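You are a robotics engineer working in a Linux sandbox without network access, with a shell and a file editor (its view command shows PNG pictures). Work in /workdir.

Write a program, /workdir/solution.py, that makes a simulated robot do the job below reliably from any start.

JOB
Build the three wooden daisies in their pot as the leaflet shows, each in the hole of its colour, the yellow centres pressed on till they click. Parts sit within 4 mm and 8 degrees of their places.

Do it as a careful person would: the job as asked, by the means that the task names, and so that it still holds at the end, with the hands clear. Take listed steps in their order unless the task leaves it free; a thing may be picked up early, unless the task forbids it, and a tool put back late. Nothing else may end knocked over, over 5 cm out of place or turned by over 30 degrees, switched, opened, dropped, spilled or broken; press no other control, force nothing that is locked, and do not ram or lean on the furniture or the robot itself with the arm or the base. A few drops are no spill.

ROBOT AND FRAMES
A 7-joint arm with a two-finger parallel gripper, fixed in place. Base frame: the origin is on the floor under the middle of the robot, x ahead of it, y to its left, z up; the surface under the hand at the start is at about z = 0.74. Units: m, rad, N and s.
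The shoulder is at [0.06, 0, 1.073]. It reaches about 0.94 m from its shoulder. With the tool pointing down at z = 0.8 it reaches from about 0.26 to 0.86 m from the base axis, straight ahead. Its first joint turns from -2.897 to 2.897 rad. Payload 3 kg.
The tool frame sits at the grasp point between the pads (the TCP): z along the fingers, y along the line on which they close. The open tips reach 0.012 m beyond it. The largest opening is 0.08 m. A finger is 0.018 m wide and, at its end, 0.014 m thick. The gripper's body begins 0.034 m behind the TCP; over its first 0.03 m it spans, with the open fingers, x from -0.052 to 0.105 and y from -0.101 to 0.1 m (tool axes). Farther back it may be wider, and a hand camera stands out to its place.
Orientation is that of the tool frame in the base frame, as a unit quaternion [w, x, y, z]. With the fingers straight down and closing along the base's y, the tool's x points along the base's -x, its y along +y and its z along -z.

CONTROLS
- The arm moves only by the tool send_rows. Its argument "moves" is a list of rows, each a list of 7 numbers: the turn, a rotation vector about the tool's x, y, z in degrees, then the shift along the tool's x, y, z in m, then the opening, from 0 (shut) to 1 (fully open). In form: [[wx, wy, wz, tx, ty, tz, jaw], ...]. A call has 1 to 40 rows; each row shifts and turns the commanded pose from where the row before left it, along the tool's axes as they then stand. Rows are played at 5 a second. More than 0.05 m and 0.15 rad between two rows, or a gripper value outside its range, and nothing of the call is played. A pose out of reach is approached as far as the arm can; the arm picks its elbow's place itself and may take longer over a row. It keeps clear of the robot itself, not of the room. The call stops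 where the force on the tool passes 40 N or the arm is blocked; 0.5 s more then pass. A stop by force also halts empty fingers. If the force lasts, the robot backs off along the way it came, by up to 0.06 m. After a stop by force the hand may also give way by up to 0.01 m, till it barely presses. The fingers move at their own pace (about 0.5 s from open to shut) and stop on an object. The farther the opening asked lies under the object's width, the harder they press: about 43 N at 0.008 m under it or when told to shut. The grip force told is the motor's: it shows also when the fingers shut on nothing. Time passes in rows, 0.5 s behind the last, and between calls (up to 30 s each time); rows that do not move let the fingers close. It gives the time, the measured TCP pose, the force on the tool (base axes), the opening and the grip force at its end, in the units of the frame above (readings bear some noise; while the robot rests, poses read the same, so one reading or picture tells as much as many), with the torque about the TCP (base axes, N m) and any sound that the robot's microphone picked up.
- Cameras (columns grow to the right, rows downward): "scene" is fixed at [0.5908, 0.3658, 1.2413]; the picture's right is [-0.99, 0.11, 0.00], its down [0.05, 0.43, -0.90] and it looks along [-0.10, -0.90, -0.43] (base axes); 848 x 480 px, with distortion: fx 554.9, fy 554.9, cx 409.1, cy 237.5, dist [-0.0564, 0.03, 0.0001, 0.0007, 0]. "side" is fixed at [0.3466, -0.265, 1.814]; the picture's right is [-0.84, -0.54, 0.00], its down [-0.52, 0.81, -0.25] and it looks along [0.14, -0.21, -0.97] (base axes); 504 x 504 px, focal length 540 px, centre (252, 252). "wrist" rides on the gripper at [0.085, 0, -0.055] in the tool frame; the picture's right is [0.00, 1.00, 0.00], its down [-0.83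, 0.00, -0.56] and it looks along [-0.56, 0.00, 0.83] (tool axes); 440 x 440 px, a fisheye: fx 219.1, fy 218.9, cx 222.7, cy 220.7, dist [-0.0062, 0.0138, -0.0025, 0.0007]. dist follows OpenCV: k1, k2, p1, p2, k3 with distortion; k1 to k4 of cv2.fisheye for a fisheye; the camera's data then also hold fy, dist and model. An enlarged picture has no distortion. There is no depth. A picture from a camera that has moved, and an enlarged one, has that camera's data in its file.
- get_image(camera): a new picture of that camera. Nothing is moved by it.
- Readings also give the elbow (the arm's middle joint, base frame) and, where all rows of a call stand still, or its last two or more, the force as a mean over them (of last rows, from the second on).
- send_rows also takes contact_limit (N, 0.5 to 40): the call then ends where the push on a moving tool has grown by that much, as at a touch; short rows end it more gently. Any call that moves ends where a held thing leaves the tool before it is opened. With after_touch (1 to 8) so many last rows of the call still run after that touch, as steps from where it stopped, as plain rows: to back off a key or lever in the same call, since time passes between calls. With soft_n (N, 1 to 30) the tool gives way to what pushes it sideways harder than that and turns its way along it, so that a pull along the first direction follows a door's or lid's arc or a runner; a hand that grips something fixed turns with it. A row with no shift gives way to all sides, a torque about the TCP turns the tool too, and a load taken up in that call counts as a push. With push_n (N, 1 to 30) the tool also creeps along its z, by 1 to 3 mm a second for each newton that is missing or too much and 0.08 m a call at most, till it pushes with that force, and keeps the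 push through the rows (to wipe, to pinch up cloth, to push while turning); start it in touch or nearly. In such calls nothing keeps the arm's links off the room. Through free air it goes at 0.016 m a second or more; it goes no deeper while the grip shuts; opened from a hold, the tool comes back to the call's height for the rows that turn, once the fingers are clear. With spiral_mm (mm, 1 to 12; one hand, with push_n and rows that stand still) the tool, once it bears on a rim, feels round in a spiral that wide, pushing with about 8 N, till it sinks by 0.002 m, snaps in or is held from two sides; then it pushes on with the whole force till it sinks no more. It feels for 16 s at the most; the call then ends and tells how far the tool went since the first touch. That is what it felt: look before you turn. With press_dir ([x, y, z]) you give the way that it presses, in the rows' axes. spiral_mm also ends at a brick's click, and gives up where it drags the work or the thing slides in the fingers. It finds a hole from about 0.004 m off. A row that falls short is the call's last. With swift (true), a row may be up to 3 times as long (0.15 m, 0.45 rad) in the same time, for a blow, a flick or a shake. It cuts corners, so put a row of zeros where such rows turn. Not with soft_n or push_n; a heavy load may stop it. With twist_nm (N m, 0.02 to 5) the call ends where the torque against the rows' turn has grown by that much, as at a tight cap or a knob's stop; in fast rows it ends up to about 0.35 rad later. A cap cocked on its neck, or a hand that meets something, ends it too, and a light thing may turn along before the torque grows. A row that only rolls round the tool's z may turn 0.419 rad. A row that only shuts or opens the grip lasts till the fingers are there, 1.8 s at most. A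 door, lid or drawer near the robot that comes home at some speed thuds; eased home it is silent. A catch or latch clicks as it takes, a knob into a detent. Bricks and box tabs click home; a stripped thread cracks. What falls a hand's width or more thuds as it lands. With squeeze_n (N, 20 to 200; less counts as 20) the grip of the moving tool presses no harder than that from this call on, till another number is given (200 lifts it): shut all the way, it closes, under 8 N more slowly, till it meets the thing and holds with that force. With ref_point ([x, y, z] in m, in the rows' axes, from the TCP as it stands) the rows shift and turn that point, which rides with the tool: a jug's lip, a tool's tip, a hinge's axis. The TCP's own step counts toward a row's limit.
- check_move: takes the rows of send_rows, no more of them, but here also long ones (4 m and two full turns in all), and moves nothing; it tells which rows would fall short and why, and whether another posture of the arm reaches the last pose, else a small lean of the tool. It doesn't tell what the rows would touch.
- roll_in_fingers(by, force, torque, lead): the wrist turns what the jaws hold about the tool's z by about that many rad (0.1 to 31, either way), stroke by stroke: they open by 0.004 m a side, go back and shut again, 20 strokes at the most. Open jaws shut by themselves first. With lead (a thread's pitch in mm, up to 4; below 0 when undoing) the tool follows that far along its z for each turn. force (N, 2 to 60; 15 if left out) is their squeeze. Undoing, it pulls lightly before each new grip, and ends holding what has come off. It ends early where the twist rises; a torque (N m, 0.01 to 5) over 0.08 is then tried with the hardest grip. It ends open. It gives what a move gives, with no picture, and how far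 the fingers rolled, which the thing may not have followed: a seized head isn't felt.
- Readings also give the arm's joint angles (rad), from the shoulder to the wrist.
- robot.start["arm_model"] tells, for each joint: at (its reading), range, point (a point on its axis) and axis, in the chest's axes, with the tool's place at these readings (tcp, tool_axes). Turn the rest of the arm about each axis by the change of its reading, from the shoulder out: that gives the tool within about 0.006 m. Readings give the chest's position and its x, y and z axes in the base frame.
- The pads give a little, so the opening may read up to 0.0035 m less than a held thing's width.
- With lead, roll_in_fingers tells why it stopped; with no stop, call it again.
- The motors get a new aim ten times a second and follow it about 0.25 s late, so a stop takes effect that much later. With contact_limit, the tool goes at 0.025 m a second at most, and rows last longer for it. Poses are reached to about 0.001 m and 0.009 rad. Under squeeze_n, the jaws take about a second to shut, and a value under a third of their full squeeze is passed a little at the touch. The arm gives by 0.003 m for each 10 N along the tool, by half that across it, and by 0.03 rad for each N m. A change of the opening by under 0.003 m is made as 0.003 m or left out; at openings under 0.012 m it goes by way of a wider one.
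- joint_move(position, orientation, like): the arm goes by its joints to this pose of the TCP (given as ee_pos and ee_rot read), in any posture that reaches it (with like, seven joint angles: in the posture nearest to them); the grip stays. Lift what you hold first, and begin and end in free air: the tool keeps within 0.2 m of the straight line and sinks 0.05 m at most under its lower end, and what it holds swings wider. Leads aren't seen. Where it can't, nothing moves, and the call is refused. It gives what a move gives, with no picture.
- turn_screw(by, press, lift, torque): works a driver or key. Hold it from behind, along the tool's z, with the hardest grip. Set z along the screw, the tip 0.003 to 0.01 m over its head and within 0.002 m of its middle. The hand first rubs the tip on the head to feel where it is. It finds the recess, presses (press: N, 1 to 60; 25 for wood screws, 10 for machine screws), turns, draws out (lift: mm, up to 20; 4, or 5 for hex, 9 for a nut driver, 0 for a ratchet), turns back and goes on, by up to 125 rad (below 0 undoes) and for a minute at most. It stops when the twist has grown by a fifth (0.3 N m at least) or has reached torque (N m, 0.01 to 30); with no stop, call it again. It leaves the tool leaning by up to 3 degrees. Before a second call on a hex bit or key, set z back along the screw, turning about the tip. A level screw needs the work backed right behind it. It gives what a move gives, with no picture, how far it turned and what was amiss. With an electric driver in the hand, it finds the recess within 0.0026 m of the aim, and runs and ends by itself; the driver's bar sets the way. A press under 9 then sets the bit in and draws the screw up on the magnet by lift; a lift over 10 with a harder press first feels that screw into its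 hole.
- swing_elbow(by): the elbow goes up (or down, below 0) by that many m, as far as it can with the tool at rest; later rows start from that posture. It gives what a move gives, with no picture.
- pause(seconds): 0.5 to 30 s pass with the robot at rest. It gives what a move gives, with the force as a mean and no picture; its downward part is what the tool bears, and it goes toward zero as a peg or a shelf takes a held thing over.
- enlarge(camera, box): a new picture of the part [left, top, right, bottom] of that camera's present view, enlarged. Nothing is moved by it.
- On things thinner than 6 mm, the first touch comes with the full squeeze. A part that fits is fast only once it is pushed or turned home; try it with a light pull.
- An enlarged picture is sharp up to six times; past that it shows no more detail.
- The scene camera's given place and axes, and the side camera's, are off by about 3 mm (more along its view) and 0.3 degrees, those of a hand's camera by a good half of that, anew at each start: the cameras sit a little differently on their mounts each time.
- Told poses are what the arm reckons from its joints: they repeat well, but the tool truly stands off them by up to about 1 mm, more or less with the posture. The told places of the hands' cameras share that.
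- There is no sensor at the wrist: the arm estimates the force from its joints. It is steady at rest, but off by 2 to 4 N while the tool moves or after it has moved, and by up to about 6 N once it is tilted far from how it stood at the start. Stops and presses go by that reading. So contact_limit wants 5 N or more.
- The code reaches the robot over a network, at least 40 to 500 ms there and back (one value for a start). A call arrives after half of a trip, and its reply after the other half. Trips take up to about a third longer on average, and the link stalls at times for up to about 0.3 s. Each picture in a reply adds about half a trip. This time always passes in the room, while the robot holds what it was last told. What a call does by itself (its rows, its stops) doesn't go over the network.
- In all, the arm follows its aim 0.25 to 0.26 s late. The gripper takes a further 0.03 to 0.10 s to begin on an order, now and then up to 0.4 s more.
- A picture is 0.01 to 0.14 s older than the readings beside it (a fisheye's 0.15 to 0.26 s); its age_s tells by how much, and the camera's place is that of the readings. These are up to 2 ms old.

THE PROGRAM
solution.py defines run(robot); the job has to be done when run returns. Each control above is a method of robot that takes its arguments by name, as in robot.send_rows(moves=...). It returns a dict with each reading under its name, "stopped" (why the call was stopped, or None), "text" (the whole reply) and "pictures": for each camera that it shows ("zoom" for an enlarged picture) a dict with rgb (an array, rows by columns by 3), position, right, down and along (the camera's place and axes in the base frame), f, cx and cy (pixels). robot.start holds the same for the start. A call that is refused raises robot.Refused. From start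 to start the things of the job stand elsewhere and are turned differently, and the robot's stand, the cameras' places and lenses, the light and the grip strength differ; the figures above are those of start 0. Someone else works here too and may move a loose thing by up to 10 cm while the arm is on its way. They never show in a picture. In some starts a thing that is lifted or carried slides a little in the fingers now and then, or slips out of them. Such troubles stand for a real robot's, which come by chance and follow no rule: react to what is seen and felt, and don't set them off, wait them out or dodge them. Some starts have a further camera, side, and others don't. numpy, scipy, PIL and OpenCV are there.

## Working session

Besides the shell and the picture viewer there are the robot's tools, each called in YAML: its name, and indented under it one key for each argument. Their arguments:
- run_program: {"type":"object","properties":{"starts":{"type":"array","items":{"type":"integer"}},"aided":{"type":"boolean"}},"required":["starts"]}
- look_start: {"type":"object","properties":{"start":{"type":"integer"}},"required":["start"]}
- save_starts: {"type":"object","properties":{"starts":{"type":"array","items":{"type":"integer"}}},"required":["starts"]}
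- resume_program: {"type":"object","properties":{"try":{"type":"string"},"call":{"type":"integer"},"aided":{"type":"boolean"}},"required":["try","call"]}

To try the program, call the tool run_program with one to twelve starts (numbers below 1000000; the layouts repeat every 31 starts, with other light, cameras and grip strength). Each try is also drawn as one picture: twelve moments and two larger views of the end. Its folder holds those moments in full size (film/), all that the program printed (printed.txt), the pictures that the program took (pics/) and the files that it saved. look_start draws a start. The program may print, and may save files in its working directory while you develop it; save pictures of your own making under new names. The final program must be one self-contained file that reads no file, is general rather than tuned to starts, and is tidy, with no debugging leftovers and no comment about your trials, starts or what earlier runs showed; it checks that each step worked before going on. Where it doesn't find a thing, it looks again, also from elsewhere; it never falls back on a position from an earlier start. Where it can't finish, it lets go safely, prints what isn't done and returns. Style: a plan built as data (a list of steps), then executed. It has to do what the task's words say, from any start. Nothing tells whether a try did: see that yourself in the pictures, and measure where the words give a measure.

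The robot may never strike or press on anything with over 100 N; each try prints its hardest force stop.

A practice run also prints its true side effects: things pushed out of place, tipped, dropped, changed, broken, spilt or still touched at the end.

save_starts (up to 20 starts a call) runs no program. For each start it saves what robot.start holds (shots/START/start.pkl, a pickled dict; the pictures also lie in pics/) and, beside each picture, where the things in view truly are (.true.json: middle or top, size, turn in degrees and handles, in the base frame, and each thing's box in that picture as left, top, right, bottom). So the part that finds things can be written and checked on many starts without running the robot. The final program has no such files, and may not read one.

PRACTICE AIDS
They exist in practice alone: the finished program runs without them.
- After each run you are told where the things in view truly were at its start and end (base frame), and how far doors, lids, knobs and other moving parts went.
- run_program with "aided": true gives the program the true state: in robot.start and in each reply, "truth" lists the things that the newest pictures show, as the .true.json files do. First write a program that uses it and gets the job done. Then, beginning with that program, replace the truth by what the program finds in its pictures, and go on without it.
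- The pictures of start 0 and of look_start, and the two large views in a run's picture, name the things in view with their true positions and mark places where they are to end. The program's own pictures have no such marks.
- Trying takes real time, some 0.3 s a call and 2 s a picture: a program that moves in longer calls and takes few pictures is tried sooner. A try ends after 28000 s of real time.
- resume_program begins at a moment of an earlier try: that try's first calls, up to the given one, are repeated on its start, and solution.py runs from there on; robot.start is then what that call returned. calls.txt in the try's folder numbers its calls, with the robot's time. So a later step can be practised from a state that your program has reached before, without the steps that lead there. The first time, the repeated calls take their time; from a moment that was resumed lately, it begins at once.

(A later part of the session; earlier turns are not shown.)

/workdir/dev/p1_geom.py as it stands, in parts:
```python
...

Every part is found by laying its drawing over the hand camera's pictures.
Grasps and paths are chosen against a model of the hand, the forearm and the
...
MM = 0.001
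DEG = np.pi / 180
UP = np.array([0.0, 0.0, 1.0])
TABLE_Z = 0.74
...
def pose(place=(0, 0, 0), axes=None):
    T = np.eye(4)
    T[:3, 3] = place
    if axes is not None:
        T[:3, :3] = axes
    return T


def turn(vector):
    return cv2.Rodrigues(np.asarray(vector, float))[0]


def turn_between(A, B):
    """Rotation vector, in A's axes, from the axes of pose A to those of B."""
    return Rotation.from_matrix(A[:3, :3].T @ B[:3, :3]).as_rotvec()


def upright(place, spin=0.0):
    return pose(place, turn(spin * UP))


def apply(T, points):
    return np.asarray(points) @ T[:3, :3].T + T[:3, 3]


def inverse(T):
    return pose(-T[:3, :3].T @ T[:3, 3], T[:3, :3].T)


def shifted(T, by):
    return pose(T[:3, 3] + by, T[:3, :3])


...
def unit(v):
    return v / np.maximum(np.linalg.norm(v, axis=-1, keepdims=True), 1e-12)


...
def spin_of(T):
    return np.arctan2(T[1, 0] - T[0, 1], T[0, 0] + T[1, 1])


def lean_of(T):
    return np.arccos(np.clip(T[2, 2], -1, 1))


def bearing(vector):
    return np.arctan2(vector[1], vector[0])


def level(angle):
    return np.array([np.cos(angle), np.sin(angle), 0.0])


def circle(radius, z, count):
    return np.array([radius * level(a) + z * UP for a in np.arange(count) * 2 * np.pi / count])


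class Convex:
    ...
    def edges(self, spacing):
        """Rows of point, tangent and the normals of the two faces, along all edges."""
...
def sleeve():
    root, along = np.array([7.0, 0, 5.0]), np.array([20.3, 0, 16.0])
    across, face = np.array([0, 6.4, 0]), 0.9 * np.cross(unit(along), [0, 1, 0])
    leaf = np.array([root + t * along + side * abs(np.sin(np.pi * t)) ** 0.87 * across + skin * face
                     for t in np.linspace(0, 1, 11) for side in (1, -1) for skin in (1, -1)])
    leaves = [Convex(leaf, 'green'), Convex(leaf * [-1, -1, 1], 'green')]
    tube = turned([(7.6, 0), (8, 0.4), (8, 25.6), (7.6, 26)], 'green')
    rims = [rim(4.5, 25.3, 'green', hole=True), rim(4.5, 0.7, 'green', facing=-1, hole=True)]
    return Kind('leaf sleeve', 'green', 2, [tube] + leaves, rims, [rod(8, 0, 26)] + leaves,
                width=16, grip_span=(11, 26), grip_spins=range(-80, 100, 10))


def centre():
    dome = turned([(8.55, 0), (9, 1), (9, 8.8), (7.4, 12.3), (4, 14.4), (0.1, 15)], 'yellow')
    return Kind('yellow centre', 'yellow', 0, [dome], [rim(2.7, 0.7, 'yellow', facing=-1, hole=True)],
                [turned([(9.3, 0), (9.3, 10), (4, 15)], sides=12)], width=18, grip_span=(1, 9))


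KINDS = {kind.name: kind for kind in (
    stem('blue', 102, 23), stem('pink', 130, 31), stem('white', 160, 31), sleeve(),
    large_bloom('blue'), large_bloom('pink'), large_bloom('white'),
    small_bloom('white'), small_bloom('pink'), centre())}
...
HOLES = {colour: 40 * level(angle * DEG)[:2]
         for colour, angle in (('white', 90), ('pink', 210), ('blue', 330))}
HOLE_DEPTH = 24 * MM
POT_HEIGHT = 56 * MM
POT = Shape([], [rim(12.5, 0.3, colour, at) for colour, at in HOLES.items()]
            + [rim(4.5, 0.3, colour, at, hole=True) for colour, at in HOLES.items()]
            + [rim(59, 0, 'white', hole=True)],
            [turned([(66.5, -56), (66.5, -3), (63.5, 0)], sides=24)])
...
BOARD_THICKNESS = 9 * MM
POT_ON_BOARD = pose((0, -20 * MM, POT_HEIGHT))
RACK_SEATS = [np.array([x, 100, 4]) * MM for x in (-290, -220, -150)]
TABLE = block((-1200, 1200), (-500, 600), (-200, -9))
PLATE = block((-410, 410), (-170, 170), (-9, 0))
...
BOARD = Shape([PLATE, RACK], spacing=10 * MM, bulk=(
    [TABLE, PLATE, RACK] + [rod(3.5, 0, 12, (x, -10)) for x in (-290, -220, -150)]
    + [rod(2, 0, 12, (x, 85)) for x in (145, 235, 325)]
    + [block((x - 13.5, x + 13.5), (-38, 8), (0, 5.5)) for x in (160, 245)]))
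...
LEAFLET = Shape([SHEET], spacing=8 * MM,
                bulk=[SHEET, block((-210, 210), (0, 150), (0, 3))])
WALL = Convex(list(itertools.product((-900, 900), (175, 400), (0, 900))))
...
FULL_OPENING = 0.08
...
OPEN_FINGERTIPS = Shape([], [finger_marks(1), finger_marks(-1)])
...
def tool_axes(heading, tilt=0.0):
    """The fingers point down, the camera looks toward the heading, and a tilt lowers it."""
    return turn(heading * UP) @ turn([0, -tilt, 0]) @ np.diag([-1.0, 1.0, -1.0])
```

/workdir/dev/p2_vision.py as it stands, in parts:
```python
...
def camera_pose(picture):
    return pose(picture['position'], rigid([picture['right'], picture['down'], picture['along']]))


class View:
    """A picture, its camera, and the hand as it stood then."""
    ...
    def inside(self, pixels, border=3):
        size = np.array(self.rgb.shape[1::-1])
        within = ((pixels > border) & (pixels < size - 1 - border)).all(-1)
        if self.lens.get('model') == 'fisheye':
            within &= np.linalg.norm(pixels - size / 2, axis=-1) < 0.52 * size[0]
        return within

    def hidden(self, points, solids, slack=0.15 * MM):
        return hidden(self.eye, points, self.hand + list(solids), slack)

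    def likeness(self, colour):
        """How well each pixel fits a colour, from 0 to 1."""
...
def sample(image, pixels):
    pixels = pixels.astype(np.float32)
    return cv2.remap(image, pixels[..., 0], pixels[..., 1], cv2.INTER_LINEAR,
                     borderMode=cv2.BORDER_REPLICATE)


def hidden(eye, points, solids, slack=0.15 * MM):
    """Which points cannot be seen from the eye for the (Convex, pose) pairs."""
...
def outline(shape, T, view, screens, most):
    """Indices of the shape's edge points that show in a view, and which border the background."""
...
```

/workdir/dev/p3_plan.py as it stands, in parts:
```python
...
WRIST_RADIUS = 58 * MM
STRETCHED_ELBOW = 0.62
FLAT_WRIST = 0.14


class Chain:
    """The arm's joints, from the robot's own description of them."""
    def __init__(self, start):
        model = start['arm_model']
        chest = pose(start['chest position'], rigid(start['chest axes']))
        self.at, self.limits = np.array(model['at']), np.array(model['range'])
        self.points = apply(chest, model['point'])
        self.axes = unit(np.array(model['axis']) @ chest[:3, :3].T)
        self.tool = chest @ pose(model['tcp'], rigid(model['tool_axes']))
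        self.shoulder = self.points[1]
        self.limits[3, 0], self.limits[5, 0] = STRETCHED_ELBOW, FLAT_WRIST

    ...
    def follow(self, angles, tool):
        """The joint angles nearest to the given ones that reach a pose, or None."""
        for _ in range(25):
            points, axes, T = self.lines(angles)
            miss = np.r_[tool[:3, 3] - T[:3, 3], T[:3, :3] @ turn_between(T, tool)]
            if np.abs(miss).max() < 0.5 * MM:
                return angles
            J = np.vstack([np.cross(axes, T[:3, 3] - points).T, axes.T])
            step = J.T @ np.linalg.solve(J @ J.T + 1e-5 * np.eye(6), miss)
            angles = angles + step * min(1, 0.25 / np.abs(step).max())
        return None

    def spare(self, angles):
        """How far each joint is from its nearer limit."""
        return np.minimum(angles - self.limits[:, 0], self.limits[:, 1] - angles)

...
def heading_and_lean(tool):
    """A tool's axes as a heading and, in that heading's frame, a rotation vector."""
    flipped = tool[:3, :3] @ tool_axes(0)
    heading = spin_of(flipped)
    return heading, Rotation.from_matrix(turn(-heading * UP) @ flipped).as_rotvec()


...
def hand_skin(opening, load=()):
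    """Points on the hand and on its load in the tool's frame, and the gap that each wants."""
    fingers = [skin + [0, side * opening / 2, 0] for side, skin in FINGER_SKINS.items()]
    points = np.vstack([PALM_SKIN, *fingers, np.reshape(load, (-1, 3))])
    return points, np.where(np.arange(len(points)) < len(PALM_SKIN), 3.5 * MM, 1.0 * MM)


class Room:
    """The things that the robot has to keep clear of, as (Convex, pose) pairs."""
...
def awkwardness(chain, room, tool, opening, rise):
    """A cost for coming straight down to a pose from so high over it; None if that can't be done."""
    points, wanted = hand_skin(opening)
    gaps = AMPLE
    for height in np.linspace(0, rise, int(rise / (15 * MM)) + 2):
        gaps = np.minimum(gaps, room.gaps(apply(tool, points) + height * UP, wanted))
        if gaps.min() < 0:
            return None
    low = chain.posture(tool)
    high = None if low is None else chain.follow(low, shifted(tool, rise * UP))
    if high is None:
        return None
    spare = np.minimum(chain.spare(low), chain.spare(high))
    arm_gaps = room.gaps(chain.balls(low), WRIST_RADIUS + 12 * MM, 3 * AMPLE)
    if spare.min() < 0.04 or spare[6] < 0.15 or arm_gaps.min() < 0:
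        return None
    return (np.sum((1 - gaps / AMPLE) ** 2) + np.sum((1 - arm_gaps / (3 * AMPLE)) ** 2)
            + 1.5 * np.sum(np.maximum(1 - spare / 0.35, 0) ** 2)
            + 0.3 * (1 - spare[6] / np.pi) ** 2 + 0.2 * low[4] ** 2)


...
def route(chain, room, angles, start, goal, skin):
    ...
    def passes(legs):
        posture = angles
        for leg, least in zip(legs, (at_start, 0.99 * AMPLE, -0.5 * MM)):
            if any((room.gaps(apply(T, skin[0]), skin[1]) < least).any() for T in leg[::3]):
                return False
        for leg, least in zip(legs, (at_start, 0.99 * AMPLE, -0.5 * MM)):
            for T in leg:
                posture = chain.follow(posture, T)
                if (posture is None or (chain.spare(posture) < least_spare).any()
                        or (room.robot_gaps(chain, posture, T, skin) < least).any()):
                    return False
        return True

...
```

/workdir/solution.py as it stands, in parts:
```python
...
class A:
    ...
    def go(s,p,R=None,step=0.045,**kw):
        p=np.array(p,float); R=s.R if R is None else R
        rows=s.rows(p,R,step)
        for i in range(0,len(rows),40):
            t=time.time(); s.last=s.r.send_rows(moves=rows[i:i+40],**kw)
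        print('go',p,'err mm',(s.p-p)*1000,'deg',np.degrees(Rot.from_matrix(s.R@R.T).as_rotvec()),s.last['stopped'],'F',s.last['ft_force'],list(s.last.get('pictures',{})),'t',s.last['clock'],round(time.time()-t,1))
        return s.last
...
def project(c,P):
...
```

```bash
cd /workdir; python3 - <<'E'
s=open('dev/p3_plan.py').read()
s=s.replace("STRETCHED_ELBOW = 0.62\nFLAT_WRIST = 0.14\n","STRETCHED_ELBOW = 0.56\n")
s=s.replace("self.limits[3, 0], self.limits[5, 0] = STRETCHED_ELBOW, FLAT_WRIST","self.limits[3, 0] = STRETCHED_ELBOW")
s=s.replace('''    if high is None:
        return None
''','''    if high is None or np.abs(high - low).max() > 0.6:
        return None
''')
s=s.replace("+ 0.3 * (1 - spare[6] / np.pi) ** 2 + 0.2 * low[4] ** 2)","+ 1.5 * max(1 - low[5] / 0.4, 0) ** 2 + 0.2 * low[4] ** 2 + 0.3 * (1 - spare[6] / np.pi) ** 2)")
s=s.replace('''                posture = chain.follow(posture, T)
                if (posture is None or (chain.spare(posture) < least_spare).any()
''','''                before, posture = posture, chain.follow(posture, T)
                if (posture is None or np.abs(posture - before).max() > 0.3
                        or (chain.spare(posture) < least_spare).any()
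''')
open('dev/p3_plan.py','w').write(s)
E
cat > dev/p4_robot.py <<'E'


# ---------------------------------------------------------------- the hand

SQUEEZE = 36
TOUCH = 6


class Mishap(Exception):
    """A step did not go as planned; it may be tried again."""


class Hand:
    """Moves the tool, keeps its readings and takes the hand camera's pictures."""

    def __init__(self, robot):
        self.robot, self.chain = robot, Chain(robot.start)
        self.lens = robot.start['pictures']['wrist']
        self.read(robot.start)
        self.aim, self.jaw = self.tool, self.opening
        self.mount = inverse(self.tool) @ camera_pose(self.lens)
        self.mount_error, self.balance = np.zeros(3), np.ones(3)
        self.clicks = 0

    def read(self, reply):
        w, x, y, z = reply['ee_rot']
        self.tool = pose(reply['ee_pos'], Rotation.from_quat([x, y, z, w]).as_matrix())
        self.angles, self.opening = np.array(reply['joint angles']), reply['opening']
        self.force = np.array(reply['ft_force'])

    def follow(self, poses, **options):
        """Go through the poses, one a row; gives the reason if the robot stopped."""
        rows = []
        for T in poses:
            rows.append([*(turn_between(self.aim, T) / DEG).tolist(),
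                         *apply(inverse(self.aim), T[:3, 3]).tolist(),
                         float(np.clip(self.jaw / FULL_OPENING, 0, 1))])
            self.aim = T
        stopped = None
        while rows and not stopped:
            reply = self.robot.send_rows(moves=rows[:40], **options)
            self.read(reply)
            self.clicks += any(word in str(reply.get('heard')) for word in ('snap', 'click'))
            rows, stopped = rows[40:], reply['stopped']
        if stopped:
            self.aim = self.tool
        return stopped

    def go(self, legs):
        """Go along a route through free air."""
        poses = [T for leg in legs if leg for T in leg[2:-1:3] + [leg[-1]] * 2]
        stopped = self.follow(poses)
        if not stopped and np.linalg.norm(self.tool[:3, 3] - self.aim[:3, 3]) > 5 * MM:
            self.aim, stopped = self.tool, 'it fell short'
        if stopped:
            raise Mishap(f'the arm stopped on its way: {stopped}')

    def step(self, change, stride=0.02, **options):
        """Shift and turn the tool by a small pose change given in its own frame."""
        swing = turn_between(np.eye(4), change)
        count = int(max(np.linalg.norm(change[:3, 3]) / stride, np.linalg.norm(swing) / 0.06)) + 1
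        return self.follow([self.aim @ pose(change[:3, 3] * t, turn(swing * t))
                            for t in np.arange(1, count + 1) / count], **options)

    def shift(self, by, stride=0.02, **options):
        return self.step(pose(by @ self.aim[:3, :3]), stride, **options)

    def feel(self, goal, stride=4 * MM, limit=TOUCH):
        """Go to a nearby pose, but stop at a touch."""
        return self.step(inverse(self.tool) @ goal, stride, contact_limit=limit)

    def settle(self, goal, pivot, within):
        """Correct the pose until a point that rides with the tool is right, seen from above."""
        for _ in range(8):
            miss = apply(goal, pivot) - apply(self.tool, pivot)
            if np.hypot(*miss[:2]) < within and abs(miss[2]) < 1 * MM:
                return
            stopped = self.shift(0.75 * miss)
            if stopped:
                raise Mishap(f'the arm stopped: {stopped}')

    def grip(self, opening):
        self.jaw = opening
        self.follow([self.aim], squeeze_n=SQUEEZE)

    def lift_elbow(self):
        self.read(self.robot.swing_elbow(by=0.2))
        self.aim = self.tool

    def view(self, picture):
        tool = camera_pose(picture) @ inverse(self.mount)
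        camera = tool @ shifted(self.mount, self.mount_error)
        return View(picture, camera, tool, self.opening, self.balance)

    def overview(self):
        return self.view(self.robot.get_image(camera='wrist')['pictures']['wrist'])

    def close_up(self, point, radius):
        """An enlarged view of a ball in the room; None if that lies outside the picture."""
        whole = View(self.lens, self.tool @ shifted(self.mount, self.mount_error))
        pixel, size = whole.project(point), np.array(whole.rgb.shape[1::-1])
        if not whole.inside(pixel, 20):
            return None
        half = int(np.clip(self.lens['f'] * np.arctan(radius / np.linalg.norm(point - whole.eye)), 34, 150))
        corner = np.clip(pixel.round().astype(int) - half, 0, size - 2 * half)
        reply = self.robot.enlarge(camera='wrist', box=[*corner.tolist(), *(corner + 2 * half).tolist()])
        return self.view(reply['pictures']['zoom'])

    def measure_mount(self):
        """Find how far the camera sits off its told place from the open fingertips."""
        views = [self.close_up(apply(self.tool, (5 * MM, side * 47 * MM, 3 * MM)), 16 * MM)
                 for side in (1, -1)]
        tool = views[0].tool
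        for view in views:
            view.hand = []
        T, score = fit(OPEN_FINGERTIPS, tool, views, (3, 3, 3, 0, 0, 0), reach=4 * MM)
        if score > 0.45:
            self.mount_error = self.mount_error - apply(inverse(tool), T[:3, 3])
        return score > 0.45


# ---------------------------------------------------------------- the things on the table

@dataclass(eq=False)
class Part:
    kind: Kind
    pose: np.ndarray
    daisy: str = None       # the colour of the daisy that it is built into

    def middle(self):
        return apply(self.pose, self.kind.middle)


@dataclass(eq=False)
class Patch:
    """A patch of colour in a picture, laid on a level plane."""
    colour: str
    middle: np.ndarray
    area: float
    length: float
    direction: float
    eye: np.ndarray
    view: View = None

    def at_height(self, z):
        return self.eye + (self.middle - self.eye) * (z - self.eye[2]) / (self.middle[2] - self.eye[2])


@dataclass
class Scene:
    """Where everything is thought to be."""
    pot: np.ndarray = None
    board: np.ndarray = None
    leaflet: np.ndarray = None
    parts: list = field(default_factory=list)

    def solids(self, but=()):
        if self.board is None:
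            return [(TABLE, pose((0, 0, TABLE_Z + 0.2)))]
        things = [(POT.bulk, self.pot), (BOARD.bulk, self.board)]
        things += [] if self.leaflet is None else [(LEAFLET.bulk + [WALL], self.leaflet)]
        things += [(part.kind.bulk, part.pose) for part in self.parts if part not in but]
        return [(piece, T) for pieces, T in things for piece in pieces]

    def screens(self, but=()):
        """The solids that can hide a part."""
        return [(piece, T) for piece, T in self.solids(but) if piece not in (TABLE, PLATE)]

    def on_board(self, points, border=0.0):
        flat = apply(inverse(self.board), points)[..., :2]
        return (np.abs(flat) < PLATE.high[:2] - border).all(-1)

    def floor(self, point):
        return self.board[2, 3] - (0 if self.on_board(point) else BOARD_THICKNESS)

    def loose(self, kind=None):
        return [part for part in self.parts if part.daisy is None and kind in (None, part.kind)]

    def stack(self, daisy):
        return [part for part in self.parts if part.daisy == daisy]

    def seat(self, kind, daisy):
        """The pose in which a part belongs, on what the daisy has so far."""
        stack, spin = self.stack(daisy), spin_of(self.pot)
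        if kind.is_stem:
            return upright(apply(self.pot, [*HOLES[daisy] * MM, -HOLE_DEPTH]), spin)
        stem = stack[0]
        if kind.name == 'leaf sleeve':
            height, spin = HOLE_DEPTH, spin + LEAF_SPINS[daisy]
        else:
            height = stem.kind.neck + sum(part.kind.height for part in stack[2:])
        axes = stem.pose[:3, :3] @ turn((spin - spin_of(stem.pose)) * UP)
        return pose(apply(stem.pose, height * UP), axes)


def patches(view, colours, middle, half, screens, scene=None, grain=1.5 * MM):
    """The patches of these colours on a level square, but for those that the screens explain."""
    steps = np.arange(-half, half, grain)
    points = middle + np.stack([*np.meshgrid(steps, steps), np.zeros((len(steps),) * 2)], -1)
    pixels = view.project(points)
    seen, found = view.inside(pixels), []
    for colour in colours:
        mask = seen & (sample(view.likeness(colour), pixels) > 0.5)
        if colour == 'white':
            brightness, board = sample(view.rgb.max(2), pixels), seen & scene.on_board(points)
            mask &= brightness > 1.4 * (np.percentile(brightness[board], 40) if board.any() else 0)
        mask[mask] = ~view.hidden(points[mask], screens, slack=-3.5 * MM)
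        joined = cv2.dilate(mask.astype(np.uint8), np.ones((3, 3), np.uint8))
        count, labels = cv2.connectedComponents(joined)
        for label in range(1, count):
            spots = points[mask & (labels == label)]
            if len(spots) * grain ** 2 > (9 * MM) ** 2:
                direction = bearing(np.linalg.eigh(np.cov(spots[:, :2].T))[1][:, 1])
                found.append(Patch(colour, spots.mean(0), len(spots) * grain ** 2,
                                   np.ptp(spots @ level(direction)), direction, view.eye))
    return found


def pot_guesses(view):
    """Poses of the pot from pink and blue patches that lie as its rings do."""
    top = np.array([*(view.eye + 0.2 * unit(view.camera[:3, 2] * [1, 1, 0]))[:2],
                    TABLE_Z + BOARD_THICKNESS + POT_HEIGHT])
    rings = [patch for patch in patches(view, ('pink', 'blue'), top, 0.55, [])
             if patch.length < 42 * MM]
    pink, blue = (np.array([*HOLES[colour], 0]) * MM for colour in ('pink', 'blue'))
    guesses = []
    for a, b in itertools.permutations(rings, 2):
        misfit = abs(np.linalg.norm(b.middle - a.middle) - np.linalg.norm(blue - pink))
        if (a.colour, b.colour) == ('pink', 'blue') and misfit < 10 * MM:
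            spin = bearing(b.middle - a.middle) - bearing(blue - pink)
            place = (a.middle + b.middle - turn(spin * UP) @ (pink + blue)) / 2
            guesses.append((misfit + 0.3 * abs(a.length + b.length - 50 * MM), upright(place, spin)))
    return [T for _, T in sorted(guesses, key=lambda guess: guess[0])]


def tidy(kind, T):
    """The same pose of a round part, with its y axis level."""
    if kind.order:
        return T
    y = unit(np.cross(UP, T[:3, 2]) + 1e-3 * np.array([0, 1, 0]))
    x = unit(np.cross(y, T[:3, 2]))
    return pose(T[:3, 3], np.array([x, np.cross(T[:3, 2], x), T[:3, 2]]).T)


def resting_axes(kind, direction):
    """The ways in which a part may lie, as rounds of rotations: the usual ones come first."""
    def leaning(lean, headings, spins):
        return [turn(heading * UP) @ turn([0, lean * DEG, 0]) @ turn(spin * UP)
                for heading in headings for spin in spins]

    around = np.linspace(0, 2 * np.pi, 8, endpoint=False)
    if kind.is_stem:
        return [leaning(90, (direction, direction + np.pi), [0])]
    if kind.name == 'yellow centre':
        return [leaning(0, [0], [0]) + leaning(97, around, [0]) + leaning(180, [0], [0])]
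    if kind.name == 'leaf sleeve':
        return [leaning(0, [0], direction + np.array([0, -30, 30, -60, 60, 90]) * DEG),
                leaning(90, around + direction, [np.pi / 2]) + leaning(25, around, around[:4])
                + leaning(180, [0], around[:4])]
    spins = np.arange(3) * 2 * np.pi / kind.order / 3
    return [leaning(0, [0], spins), leaning(24, around, spins) + leaning(180, [0], spins)]


def identify(sightings, scene):
    """The part, and its pose, that best explains patches seen at one place; or None."""
    sightings = sorted(sightings, key=lambda patch: -patch.area)[:3]
    first, views = sightings[0], [patch.view for patch in sightings]
    screens, floor = scene.screens(), scene.floor(first.middle)
    kinds = [kind for kind in KINDS.values() if kind.colour == first.colour
             and 0.25 * kind.radius < first.length < 2.6 * kind.radius + 0.015
             and not (kind.is_stem and first.length < 0.045)]
    best = (0.0, None, None)
    for round_ in range(2):
        for kind in kinds:
            for axes in (resting_axes(kind, first.direction) + [[]])[round_]:
                mass = kind.middle if not kind.is_stem else kind.neck / 2 * UP
                height = floor + (axes @ mass)[2] - (kind.corners @ axes[2]).min()
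                guess = pose(first.at_height(height + 0.2 * (height - floor)) * [1, 1, 0]
                             + height * UP - axes @ mass, axes)
                T, score = fit(kind, guess, views[:2], (6, 6, 4, 9, 9, 12), 6 * MM, screens, most=110)
                best = max(best, (score, kind, T), key=lambda entry: entry[0])
        if best[0] > 0.55:
            break
    score, kind, T = best
    if score > 0.2:
        T, score = fit(kind, T, views, (3, 3, 3, 6, 6, 6), 2.5 * MM, screens)
    return Part(kind, tidy(kind, T)) if score > 0.36 else None
E
python3 - <<'E'
s=open('/workdir/dev/p1_geom.py').read()
s=s.replace("HOLE_DEPTH = 24 * MM\n","LEAF_SPINS = {'blue': 0.0, 'pink': 60 * DEG, 'white': 120 * DEG}\nHOLE_DEPTH = 24 * MM\n")
open('/workdir/dev/p1_geom.py','w').write(s)
E
cat > dev/p5_job.py <<'E'


# ---------------------------------------------------------------- looking for things

class Lookout:
    """Carries the camera about the table and keeps the scene up to date."""

    def __init__(self, robot):
        self.hand, self.scene = Hand(robot), Scene()
        self.load = None        # the part in the fingers
        self.hold = None        # its pose in the tool's frame

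    def skin(self):
        load = () if self.load is None else apply(self.hold, self.load.kind.skin)
        return hand_skin(max(self.hand.opening, self.hand.jaw), load)

    def way_to(self, goal):
        hand = self.hand
        return route(hand.chain, Room(self.scene.solids([self.load])), hand.angles, hand.aim, goal,
                     self.skin())

    def travel(self, goal):
        legs = self.way_to(goal)
        if legs is None:
            raise Mishap('there is no clear way')
        self.hand.go(legs)

    def look_at(self, point, distance, side=0.0):
        """Turn the camera on a point, from the robot's side or so far round from there."""
        hand, room = self.hand, Room(self.scene.solids([self.load]))
        heading = bearing(point - hand.chain.shoulder) + side
        for farther, tilt in itertools.product((0, 0.06, 0.12), (-15, 0, 15)):
            axes = tool_axes(heading, tilt * DEG)
            eye = point - (distance + farther) * axes @ hand.mount[:3, 2]
            goal = pose(eye - axes @ hand.mount[:3, 3], axes)
            cost = awkwardness(hand.chain, room, goal, FULL_OPENING, 0.0)
            legs = self.way_to(goal) if cost is not None and cost < 0.8 else None
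            if legs:
                hand.go(legs)
                return True
        return False

    def find_pot(self):
        """Find the pot roughly: from where the hand is, else from other places."""
        hand, start = self.hand, self.hand.tool[:3, 3].copy()
        for sweep in (None, 0.0, 0.5, -0.5, 1.0, -1.0, 1.5, -1.5):
            if sweep is not None:
                point = 0.68 * level(bearing(start) + sweep) + TABLE_Z * UP
                if not self.look_at(point, 0.45):
                    continue
            overview = hand.overview()
            for guess in pot_guesses(overview)[:5]:
                view = hand.close_up(guess[:3, 3], 0.085)
                if view is not None:
                    T, score = fit(POT, guess, [view], (8, 8, 2, 0, 0, 8), 8 * MM)
                    if score > 0.45:
                        return T, overview
        raise Mishap('the pot is not to be seen')

    def survey(self):
        """Measure the camera, the pot, the board, the leaflet and the stems; then find the rest."""
        hand, scene = self.hand, self.scene
        hand.grip(FULL_OPENING)
        pot, overview = self.find_pot()
        scene.pot, scene.board = pot, pot @ inverse(POT_ON_BOARD)
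        hand.balance = hand.balance * self.white_balance(overview)
        overviews, of_pot, of_seats, measured = [], [], [[] for _ in RACK_SEATS], False
        for x in (0.15, -0.07, -0.3):
            if self.look_at(apply(scene.board, (x, 0.03, 0)), 0.4):
                measured = measured or hand.measure_mount()
                overviews.append(hand.overview())
                of_pot.append(hand.close_up(pot[:3, 3], 0.08))
                for seat, views in zip(RACK_SEATS, of_seats):
                    if x < 0:
                        views.append(hand.close_up(apply(scene.board, seat + 0.085 * UP), 0.085))
        scene.pot, score = fit(POT, pot, of_pot, (5, 5, 4, 0, 0, 4), 5 * MM)
        if score < 0.35 or not measured:
            raise Mishap('the pot and the fingertips could not be measured')
        guess = scene.pot @ inverse(POT_ON_BOARD)
        scene.board = fit(BOARD, guess, overviews, (3, 3, 0, 0, 0, 1), 6 * MM,
                          [(POT.bulk[0], scene.pot)])[0]
        self.find_stems(of_seats)
        self.find_leaflet(overviews)
        self.search_table()

    def white_balance(self, overview):
        """Gains for red, green and blue that give the board its bluish grey."""
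        spots = [(x, y, 0) for x in np.arange(-0.39, 0.4, 0.02) for y in np.arange(-0.15, 0.16, 0.02)]
        points = apply(self.scene.board, spots)
        pixels = overview.project(points)
        pixels = pixels[overview.inside(pixels) & ~overview.hidden(points, self.scene.screens(), -0.005)]
        gains = np.array([0.93, 0.97, 1.1]) / np.median(sample(overview.rgb, pixels[None])[0], 0)
        return gains / gains.mean()

    def find_stems(self, of_seats):
        scene, stems = self.scene, [kind for kind in KINDS.values() if kind.is_stem]
        scene.parts = []
        fits = [{kind: fit(kind, upright(apply(scene.board, seat)), [v for v in views if v],
                           (2, 2, 0.5, 1.5, 1.5, 0), 5 * MM, scene.screens(), pivot=np.zeros(3))
                 for kind in stems} for seat, views in zip(RACK_SEATS, of_seats)]
        order = max(itertools.permutations(stems),
                    key=lambda kinds: sum(found[kind][1] for found, kind in zip(fits, kinds)))
        scene.parts = [Part(kind, found[kind][0]) for found, kind in zip(fits, order)
                       if found[kind][1] > 0.3]

    def find_leaflet(self, overviews):
        scene = self.scene
        fits = [fit(LEAFLET, scene.board @ pose((x, 0.187, -BOARD_THICKNESS)), overviews,
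                    (15, 15, 0, 0, 0, 2), 15 * MM, scene.screens(), pivot=np.zeros(3))
                for x in np.arange(-0.15, 0.16, 0.025)]
        scene.leaflet = max(fits, key=lambda entry: entry[1])[0]

    def missing(self):
        have = [part.kind.name for part in self.scene.parts]
        wanted = [step.part for step in PLAN if step.action == 'mount']
        return {name for name in wanted if have.count(name) < wanted.count(name)}

    def search_table(self):
        """Look over the whole table, and again from elsewhere while a part is missing."""
        for places, distance, side in ((((-0.3, -0.03), (0, 0.02), (0.27, 0.04)), 0.36, 0.0),
                                       (((0.35, 0), (0.1, 0.1), (-0.2, 0.1), (-0.35, -0.1)), 0.3, 0.7),
                                       (((-0.4, -0.25), (-0.1, -0.25), (0.3, -0.2), (0.4, 0.1),
                                         (0, 0.1), (-0.35, 0.12)), 0.3, -0.7)):
            self.search([(apply(self.scene.board, (x, y, 0)), distance, side) for x, y in places],
                        apply(self.scene.board, (0, -0.05, 0)), 0.62)
            if not self.missing():
                return

    def search_near(self, point):
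        point = np.array([*point[:2], self.scene.floor(point)])
        self.search([(point, 0.27, side) for side in (-0.6, 0.6)], point, 0.22)

    def search(self, lookouts, middle, half):
        """Add the parts seen in a square from these lookouts, and drop those that have left."""
        hand, scene, groups = self.hand, self.scene, []
        middle = np.array([*middle[:2], scene.board[2, 3] + 8 * MM])
        for lookout in lookouts:
            if lookout and not self.look_at(*lookout):
                continue
            overview = hand.overview()
            scene.parts = [part for part in scene.parts if not self.has_left(part, overview)]
            colours = ('green', 'blue', 'pink', 'yellow', 'white')
            for patch in patches(overview, colours, middle, half, scene.screens([self.load]), scene):
                sight = unit(patch.middle - overview.eye)
                x, y, _ = apply(inverse(scene.board), patch.middle)
                if (sight[2] > -0.55 or patch.area > 0.004 or patch.length > 0.2
                        or abs(x) > 0.58 or not -0.45 < y < 0.33):
                    continue
                group = next((group for group in groups if group[0].colour == patch.colour and
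                              np.linalg.norm(group[0].middle - patch.middle) < 0.022), [])
                patch.view = hand.close_up(patch.middle, max(0.04, 0.6 * patch.length + 0.03 * (
                    patch.length > 0.07))) if len(group) < 3 else None
                if patch.view is not None:
                    groups += [] if group else [group]
                    group.append(patch)
        for group in sorted(groups, key=lambda group: -sum(patch.area for patch in group)):
            if not hidden(group[0].eye, group[0].middle[None], scene.screens([self.load]), 0.0)[0]:
                part = identify(group, scene)
                if part is not None:
                    scene.parts = [other for other in scene.parts if other.daisy or other is self.load
                                   or np.linalg.norm(other.middle() - part.middle()) > 0.012] + [part]

    def has_left(self, part, overview):
        """Whether a loose part ought to show in a view, and nothing of its colour does."""
        if part.daisy or part is self.load or part.kind.colour == 'white':
            return False
        points = apply(part.pose, part.kind.middle + 0.7 * (part.kind.skin - part.kind.middle))
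        pixels = overview.project(points)
        shown = overview.inside(pixels, 30) & ~overview.hidden(points, self.scene.screens([part]), -3 * MM)
        return (shown.mean() > 0.7 and np.linalg.norm(part.middle() - overview.eye) < 0.45
                and sample(overview.likeness(part.kind.colour), pixels[None, shown]).mean() < 0.1)
E
cat > dev/dbg.py <<'E'


# ======== practice logging (not part of the final program)
import os, sys, time, pickle
np.set_printoptions(precision=2,suppress=True,linewidth=190)
_LOG=open('log.txt','w'); _T0=time.time(); _N=[0]; _TRUTH={}; _CALLS=[0]
def log(*a): print(f'[{time.time()-_T0:5.0f} c{_CALLS[0]}]',*a,file=_LOG,flush=True)
_print=print
def print(*a,**k):
    _print(*a,**k)
    if 'file' not in k: log('PRINT',*a)
def ps(T): return f"{np.round(T[:3,3]*1000,1)} lean {lean_of(T)/DEG:.1f} spin {spin_of(T)/DEG:.1f}"
def pt(T):
    h,l=heading_and_lean(T); return f"{np.round(T[:3,3]*1000,1)} head {h/DEG:.0f} tilt {-l[1]/DEG:.0f} roll {l[0]/DEG:.0f}"
def overlay(shape,T,view,screens=(),held=False):
    im=np.ascontiguousarray(np.clip(view.rgb,0,255).astype(np.uint8)[:,:,::-1])
    W=view.tool@T if held else T
    ch,outer=outline(shape,W,view,screens,200)
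    for (u,v),o in zip(view.project(apply(W,shape.edges[ch,0])),outer):
        cv2.circle(im,(int(u*16),int(v*16)),11,(0,0,255) if o else (0,255,255),-1,cv2.LINE_AA,4)
    return im
def _name(shape): return getattr(shape,'name',None) or [k for k,v in globals().items() if v is shape][0]
def _near(name,p):
    n={'yellow centre':'daisy centre','blue stem':'short stem','pink stem':'medium stem','white stem':'long stem'}.get(name,name)
    c=[t for t in _TRUTH.get('all',[]) if t['name']==n]
    if not c: return ''
    t=min(c,key=lambda t:np.linalg.norm(t['centre']-p)); return f"err {(p-t['centre'])*1000} (true yaw {t['yaw']} tilt {t['tilt']})"
_fit=fit
def fit(shape,guess,views,leeway,reach=4*MM,screens=(),held=False,pivot=None,most=260):
    T,s=_fit(shape,guess,views,leeway,reach,screens,held,pivot,most)
    who=sys._getframe(1).f_code.co_name
    if most>=200 and not who.startswith('<'):
        _N[0]+=1; name=_name(shape); W=views[-1].tool@T if held and views else T
        log(f'  fit#{_N[0]} {who} {name}{" held" if held else ""} n={len(views)} score {s:.2f} {ps(T) if not held else T[:3,3]*1000} moved {(T[:3,3]-guess[:3,3])*1000} {turn_between(guess,T)/DEG}',_near(name,apply(W,shape.middle)))
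        os.makedirs('fits',exist_ok=True)
        if views: cv2.imwrite(f'fits/{_N[0]:03d}.jpg',np.hstack([overlay(shape,T,v,screens,held) for v in views]))
    return T,s
class _Robot:
    def __init__(s,r): s._r=r; s.start=r.start; s.Refused=r.Refused
    def __getattr__(s,n):
        f=getattr(s._r,n)
        def g(**k):
            _CALLS[0]+=1
            try: r=f(**k)
            except Exception as e: log('REFUSED',n,e); raise
            if r.get('truth') is not None:
                seen=r['truth']; _TRUTH['all']=seen+[t for t in _TRUTH.get('all',[]) if not any(u['name']==t['name'] and (np.linalg.norm(np.subtract(u['centre'],t['centre']))<.02 or t['name'] not in('daisy centre','leaf sleeve')) for u in seen)]
            if n=='send_rows':
                o={a:b for a,b in k.items() if a!='moves'}
                if o or r['stopped'] or r.get('heard') or len(k['moves'])>3: log(f'    rows {len(k["moves"])} {o} ->',np.array(r['ee_pos'])*1000,'F',r['ft_force'],'open',r['opening'],r['finger_force'],'q',np.array(r['joint angles']),(r['stopped'] or '')[:150],r.get('heard') or '')
            return r
        return g
_identify=identify
def identify(sightings,scene):
    t=time.time(); p=_identify(sightings,scene); f=sightings[0]
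    log('identify',f.colour,len(sightings),'at',apply(inverse(scene.board),f.middle)*1000,f'area {f.area*1e6:.0f} len {f.length*1000:.0f} ->',p and p.kind.name,f'{time.time()-t:.1f}s')
    if p is None: _N[0]+=1; log(f'  pic#{_N[0]}'); cv2.imwrite(f'fits/{_N[0]:03d}.jpg',np.hstack([np.clip(s.view.rgb,0,255).astype(np.uint8)[:,:,::-1] for s in sightings]))
    return p
_route=route
def route(chain,room,angles,start,goal,skin):
    t=time.time(); legs=_route(chain,room,angles,start,goal,skin)
    log('  route to',pt(goal),legs and [len(l) for l in legs],f'{time.time()-t:.1f}s'); return legs
_run=run
def run(robot):
    try: _run(_Robot(robot))
    except Exception:
        import traceback; log(traceback.format_exc()); raise
E
cat > dev/build.sh <<'E'
#!/bin/bash
# usage: dev/build.sh [dbg] [extra file]
cd /workdir; cat dev/p[0-9]*.py $2 > solution.py; [ "$1" = dbg ] && cat dev/dbg.py >> solution.py; python3 -c "import ast;ast.parse(open('solution.py').read())"; wc -l solution.py
E
chmod +x dev/build.sh
cat > dev/e8.py <<'E'
from collections import namedtuple
Step=namedtuple('Step','action part')
PLAN=[Step('mount',n) for n in list(KINDS)+['leaf sleeve','yellow centre']*2]
def run(robot):
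    j=Lookout(robot); j.survey()
    print('mount',j.hand.mount_error*1000,'bal',j.hand.balance,'missing',j.missing(),len(j.scene.parts))
    print('board',ps(j.scene.board),'leaflet',ps(inverse(j.scene.board)@j.scene.leaflet))
    for p in j.scene.parts: log(p.kind.name,ps(p.pose),_near(p.kind.name,p.middle()))
    pickle.dump(dict(pot=j.scene.pot,board=j.scene.board,leaflet=j.scene.leaflet,parts=[(p.kind.name,p.pose) for p in j.scene.parts]),open('scene.pkl','wb'))
E
dev/build.sh dbg dev/e8.py
```

```text
1330 solution.py
```

run_program:
  starts: [1]
  aided: true

```text
start 1: the program ran to its end; ended at 96 s after 97 calls; force stops 0; side effects: none; picture: runs/011_start1/film.png
truly, at the start (base frame, m): short stem middle [0.8, 0.22, 0.804], turned -90.0 degrees; leaf sleeve middle [0.799, 0.064, 0.762], turned -68.0 degrees; large blue bloom middle [0.82, -0.136, 0.756], turned -32.0 degrees; medium stem middle [0.8, 0.29, 0.818], turned -90.0 degrees; leaf sleeve middle [0.759, 0.287, 0.762], turned -100.0 degrees; large pink bloom middle [0.7, -0.297, 0.756], turned 173.0 degrees; small white bloom middle [0.685, -0.09, 0.759], turned -90.0 degrees; long stem middle [0.8, 0.36, 0.833], turned -90.0 degrees; leaf sleeve middle [0.691, 0.325, 0.762], turned -105.0 degrees; large white bloom middle [0.818, -0.292, 0.756], turned 85.0 degrees; small pink bloom middle [0.685, -0.175, 0.759], turned -90.0 degrees; daisy centre middle [0.59, 0.22, 0.756], turned -90.0 degrees; daisy centre middle [0.599, 0.309, 0.756], turned -153.0 degrees; daisy centre middle [0.488, 0.351, 0.749], turned -92.0 degrees; daisy pot middle [0.68, 0.07, 0.777], turned -90.0 degrees; daisy work board middle [0.7, 0.07, 0.756], turned -90.0 degrees
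truly, at the end (base frame, m): short stem middle [0.8, 0.22, 0.804], turned -90.0 degrees; leaf sleeve middle [0.799, 0.064, 0.762], turned -68.0 degrees; large blue bloom middle [0.82, -0.136, 0.756], turned -32.0 degrees; medium stem middle [0.8, 0.29, 0.818], turned -90.0 degrees; leaf sleeve middle [0.759, 0.287, 0.762], turned -100.0 degrees; large pink bloom middle [0.7, -0.297, 0.756], turned 173.0 degrees; small white bloom middle [0.685, -0.09, 0.759], turned -90.0 degrees; long stem middle [0.8, 0.36, 0.833], turned -90.0 degrees; leaf sleeve middle [0.691, 0.325, 0.762], turned -105.0 degrees; large white bloom middle [0.818, -0.292, 0.756], turned 85.0 degrees; small pink bloom middle [0.685, -0.175, 0.759], turned -90.0 degrees; daisy centre middle [0.59, 0.22, 0.756], turned -90.0 degrees; daisy centre middle [0.599, 0.309, 0.756], turned -153.0 degrees; daisy centre middle [0.488, 0.351, 0.749], turned -92.0 degrees; daisy pot middle [0.68, 0.07, 0.777], turned -90.0 degrees; daisy work board middle [0.7, 0.07, 0.756], turned -90.0 degrees
mount [0.75 1.07 2.06] bal [1. 1. 1.] missing {'small pink bloom'} 20
board [699.2  70.1 749. ] lean 0.0 spin -89.9 leaflet [-30.5 186.2  -9. ] lean 0.0 spin -0.4
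```

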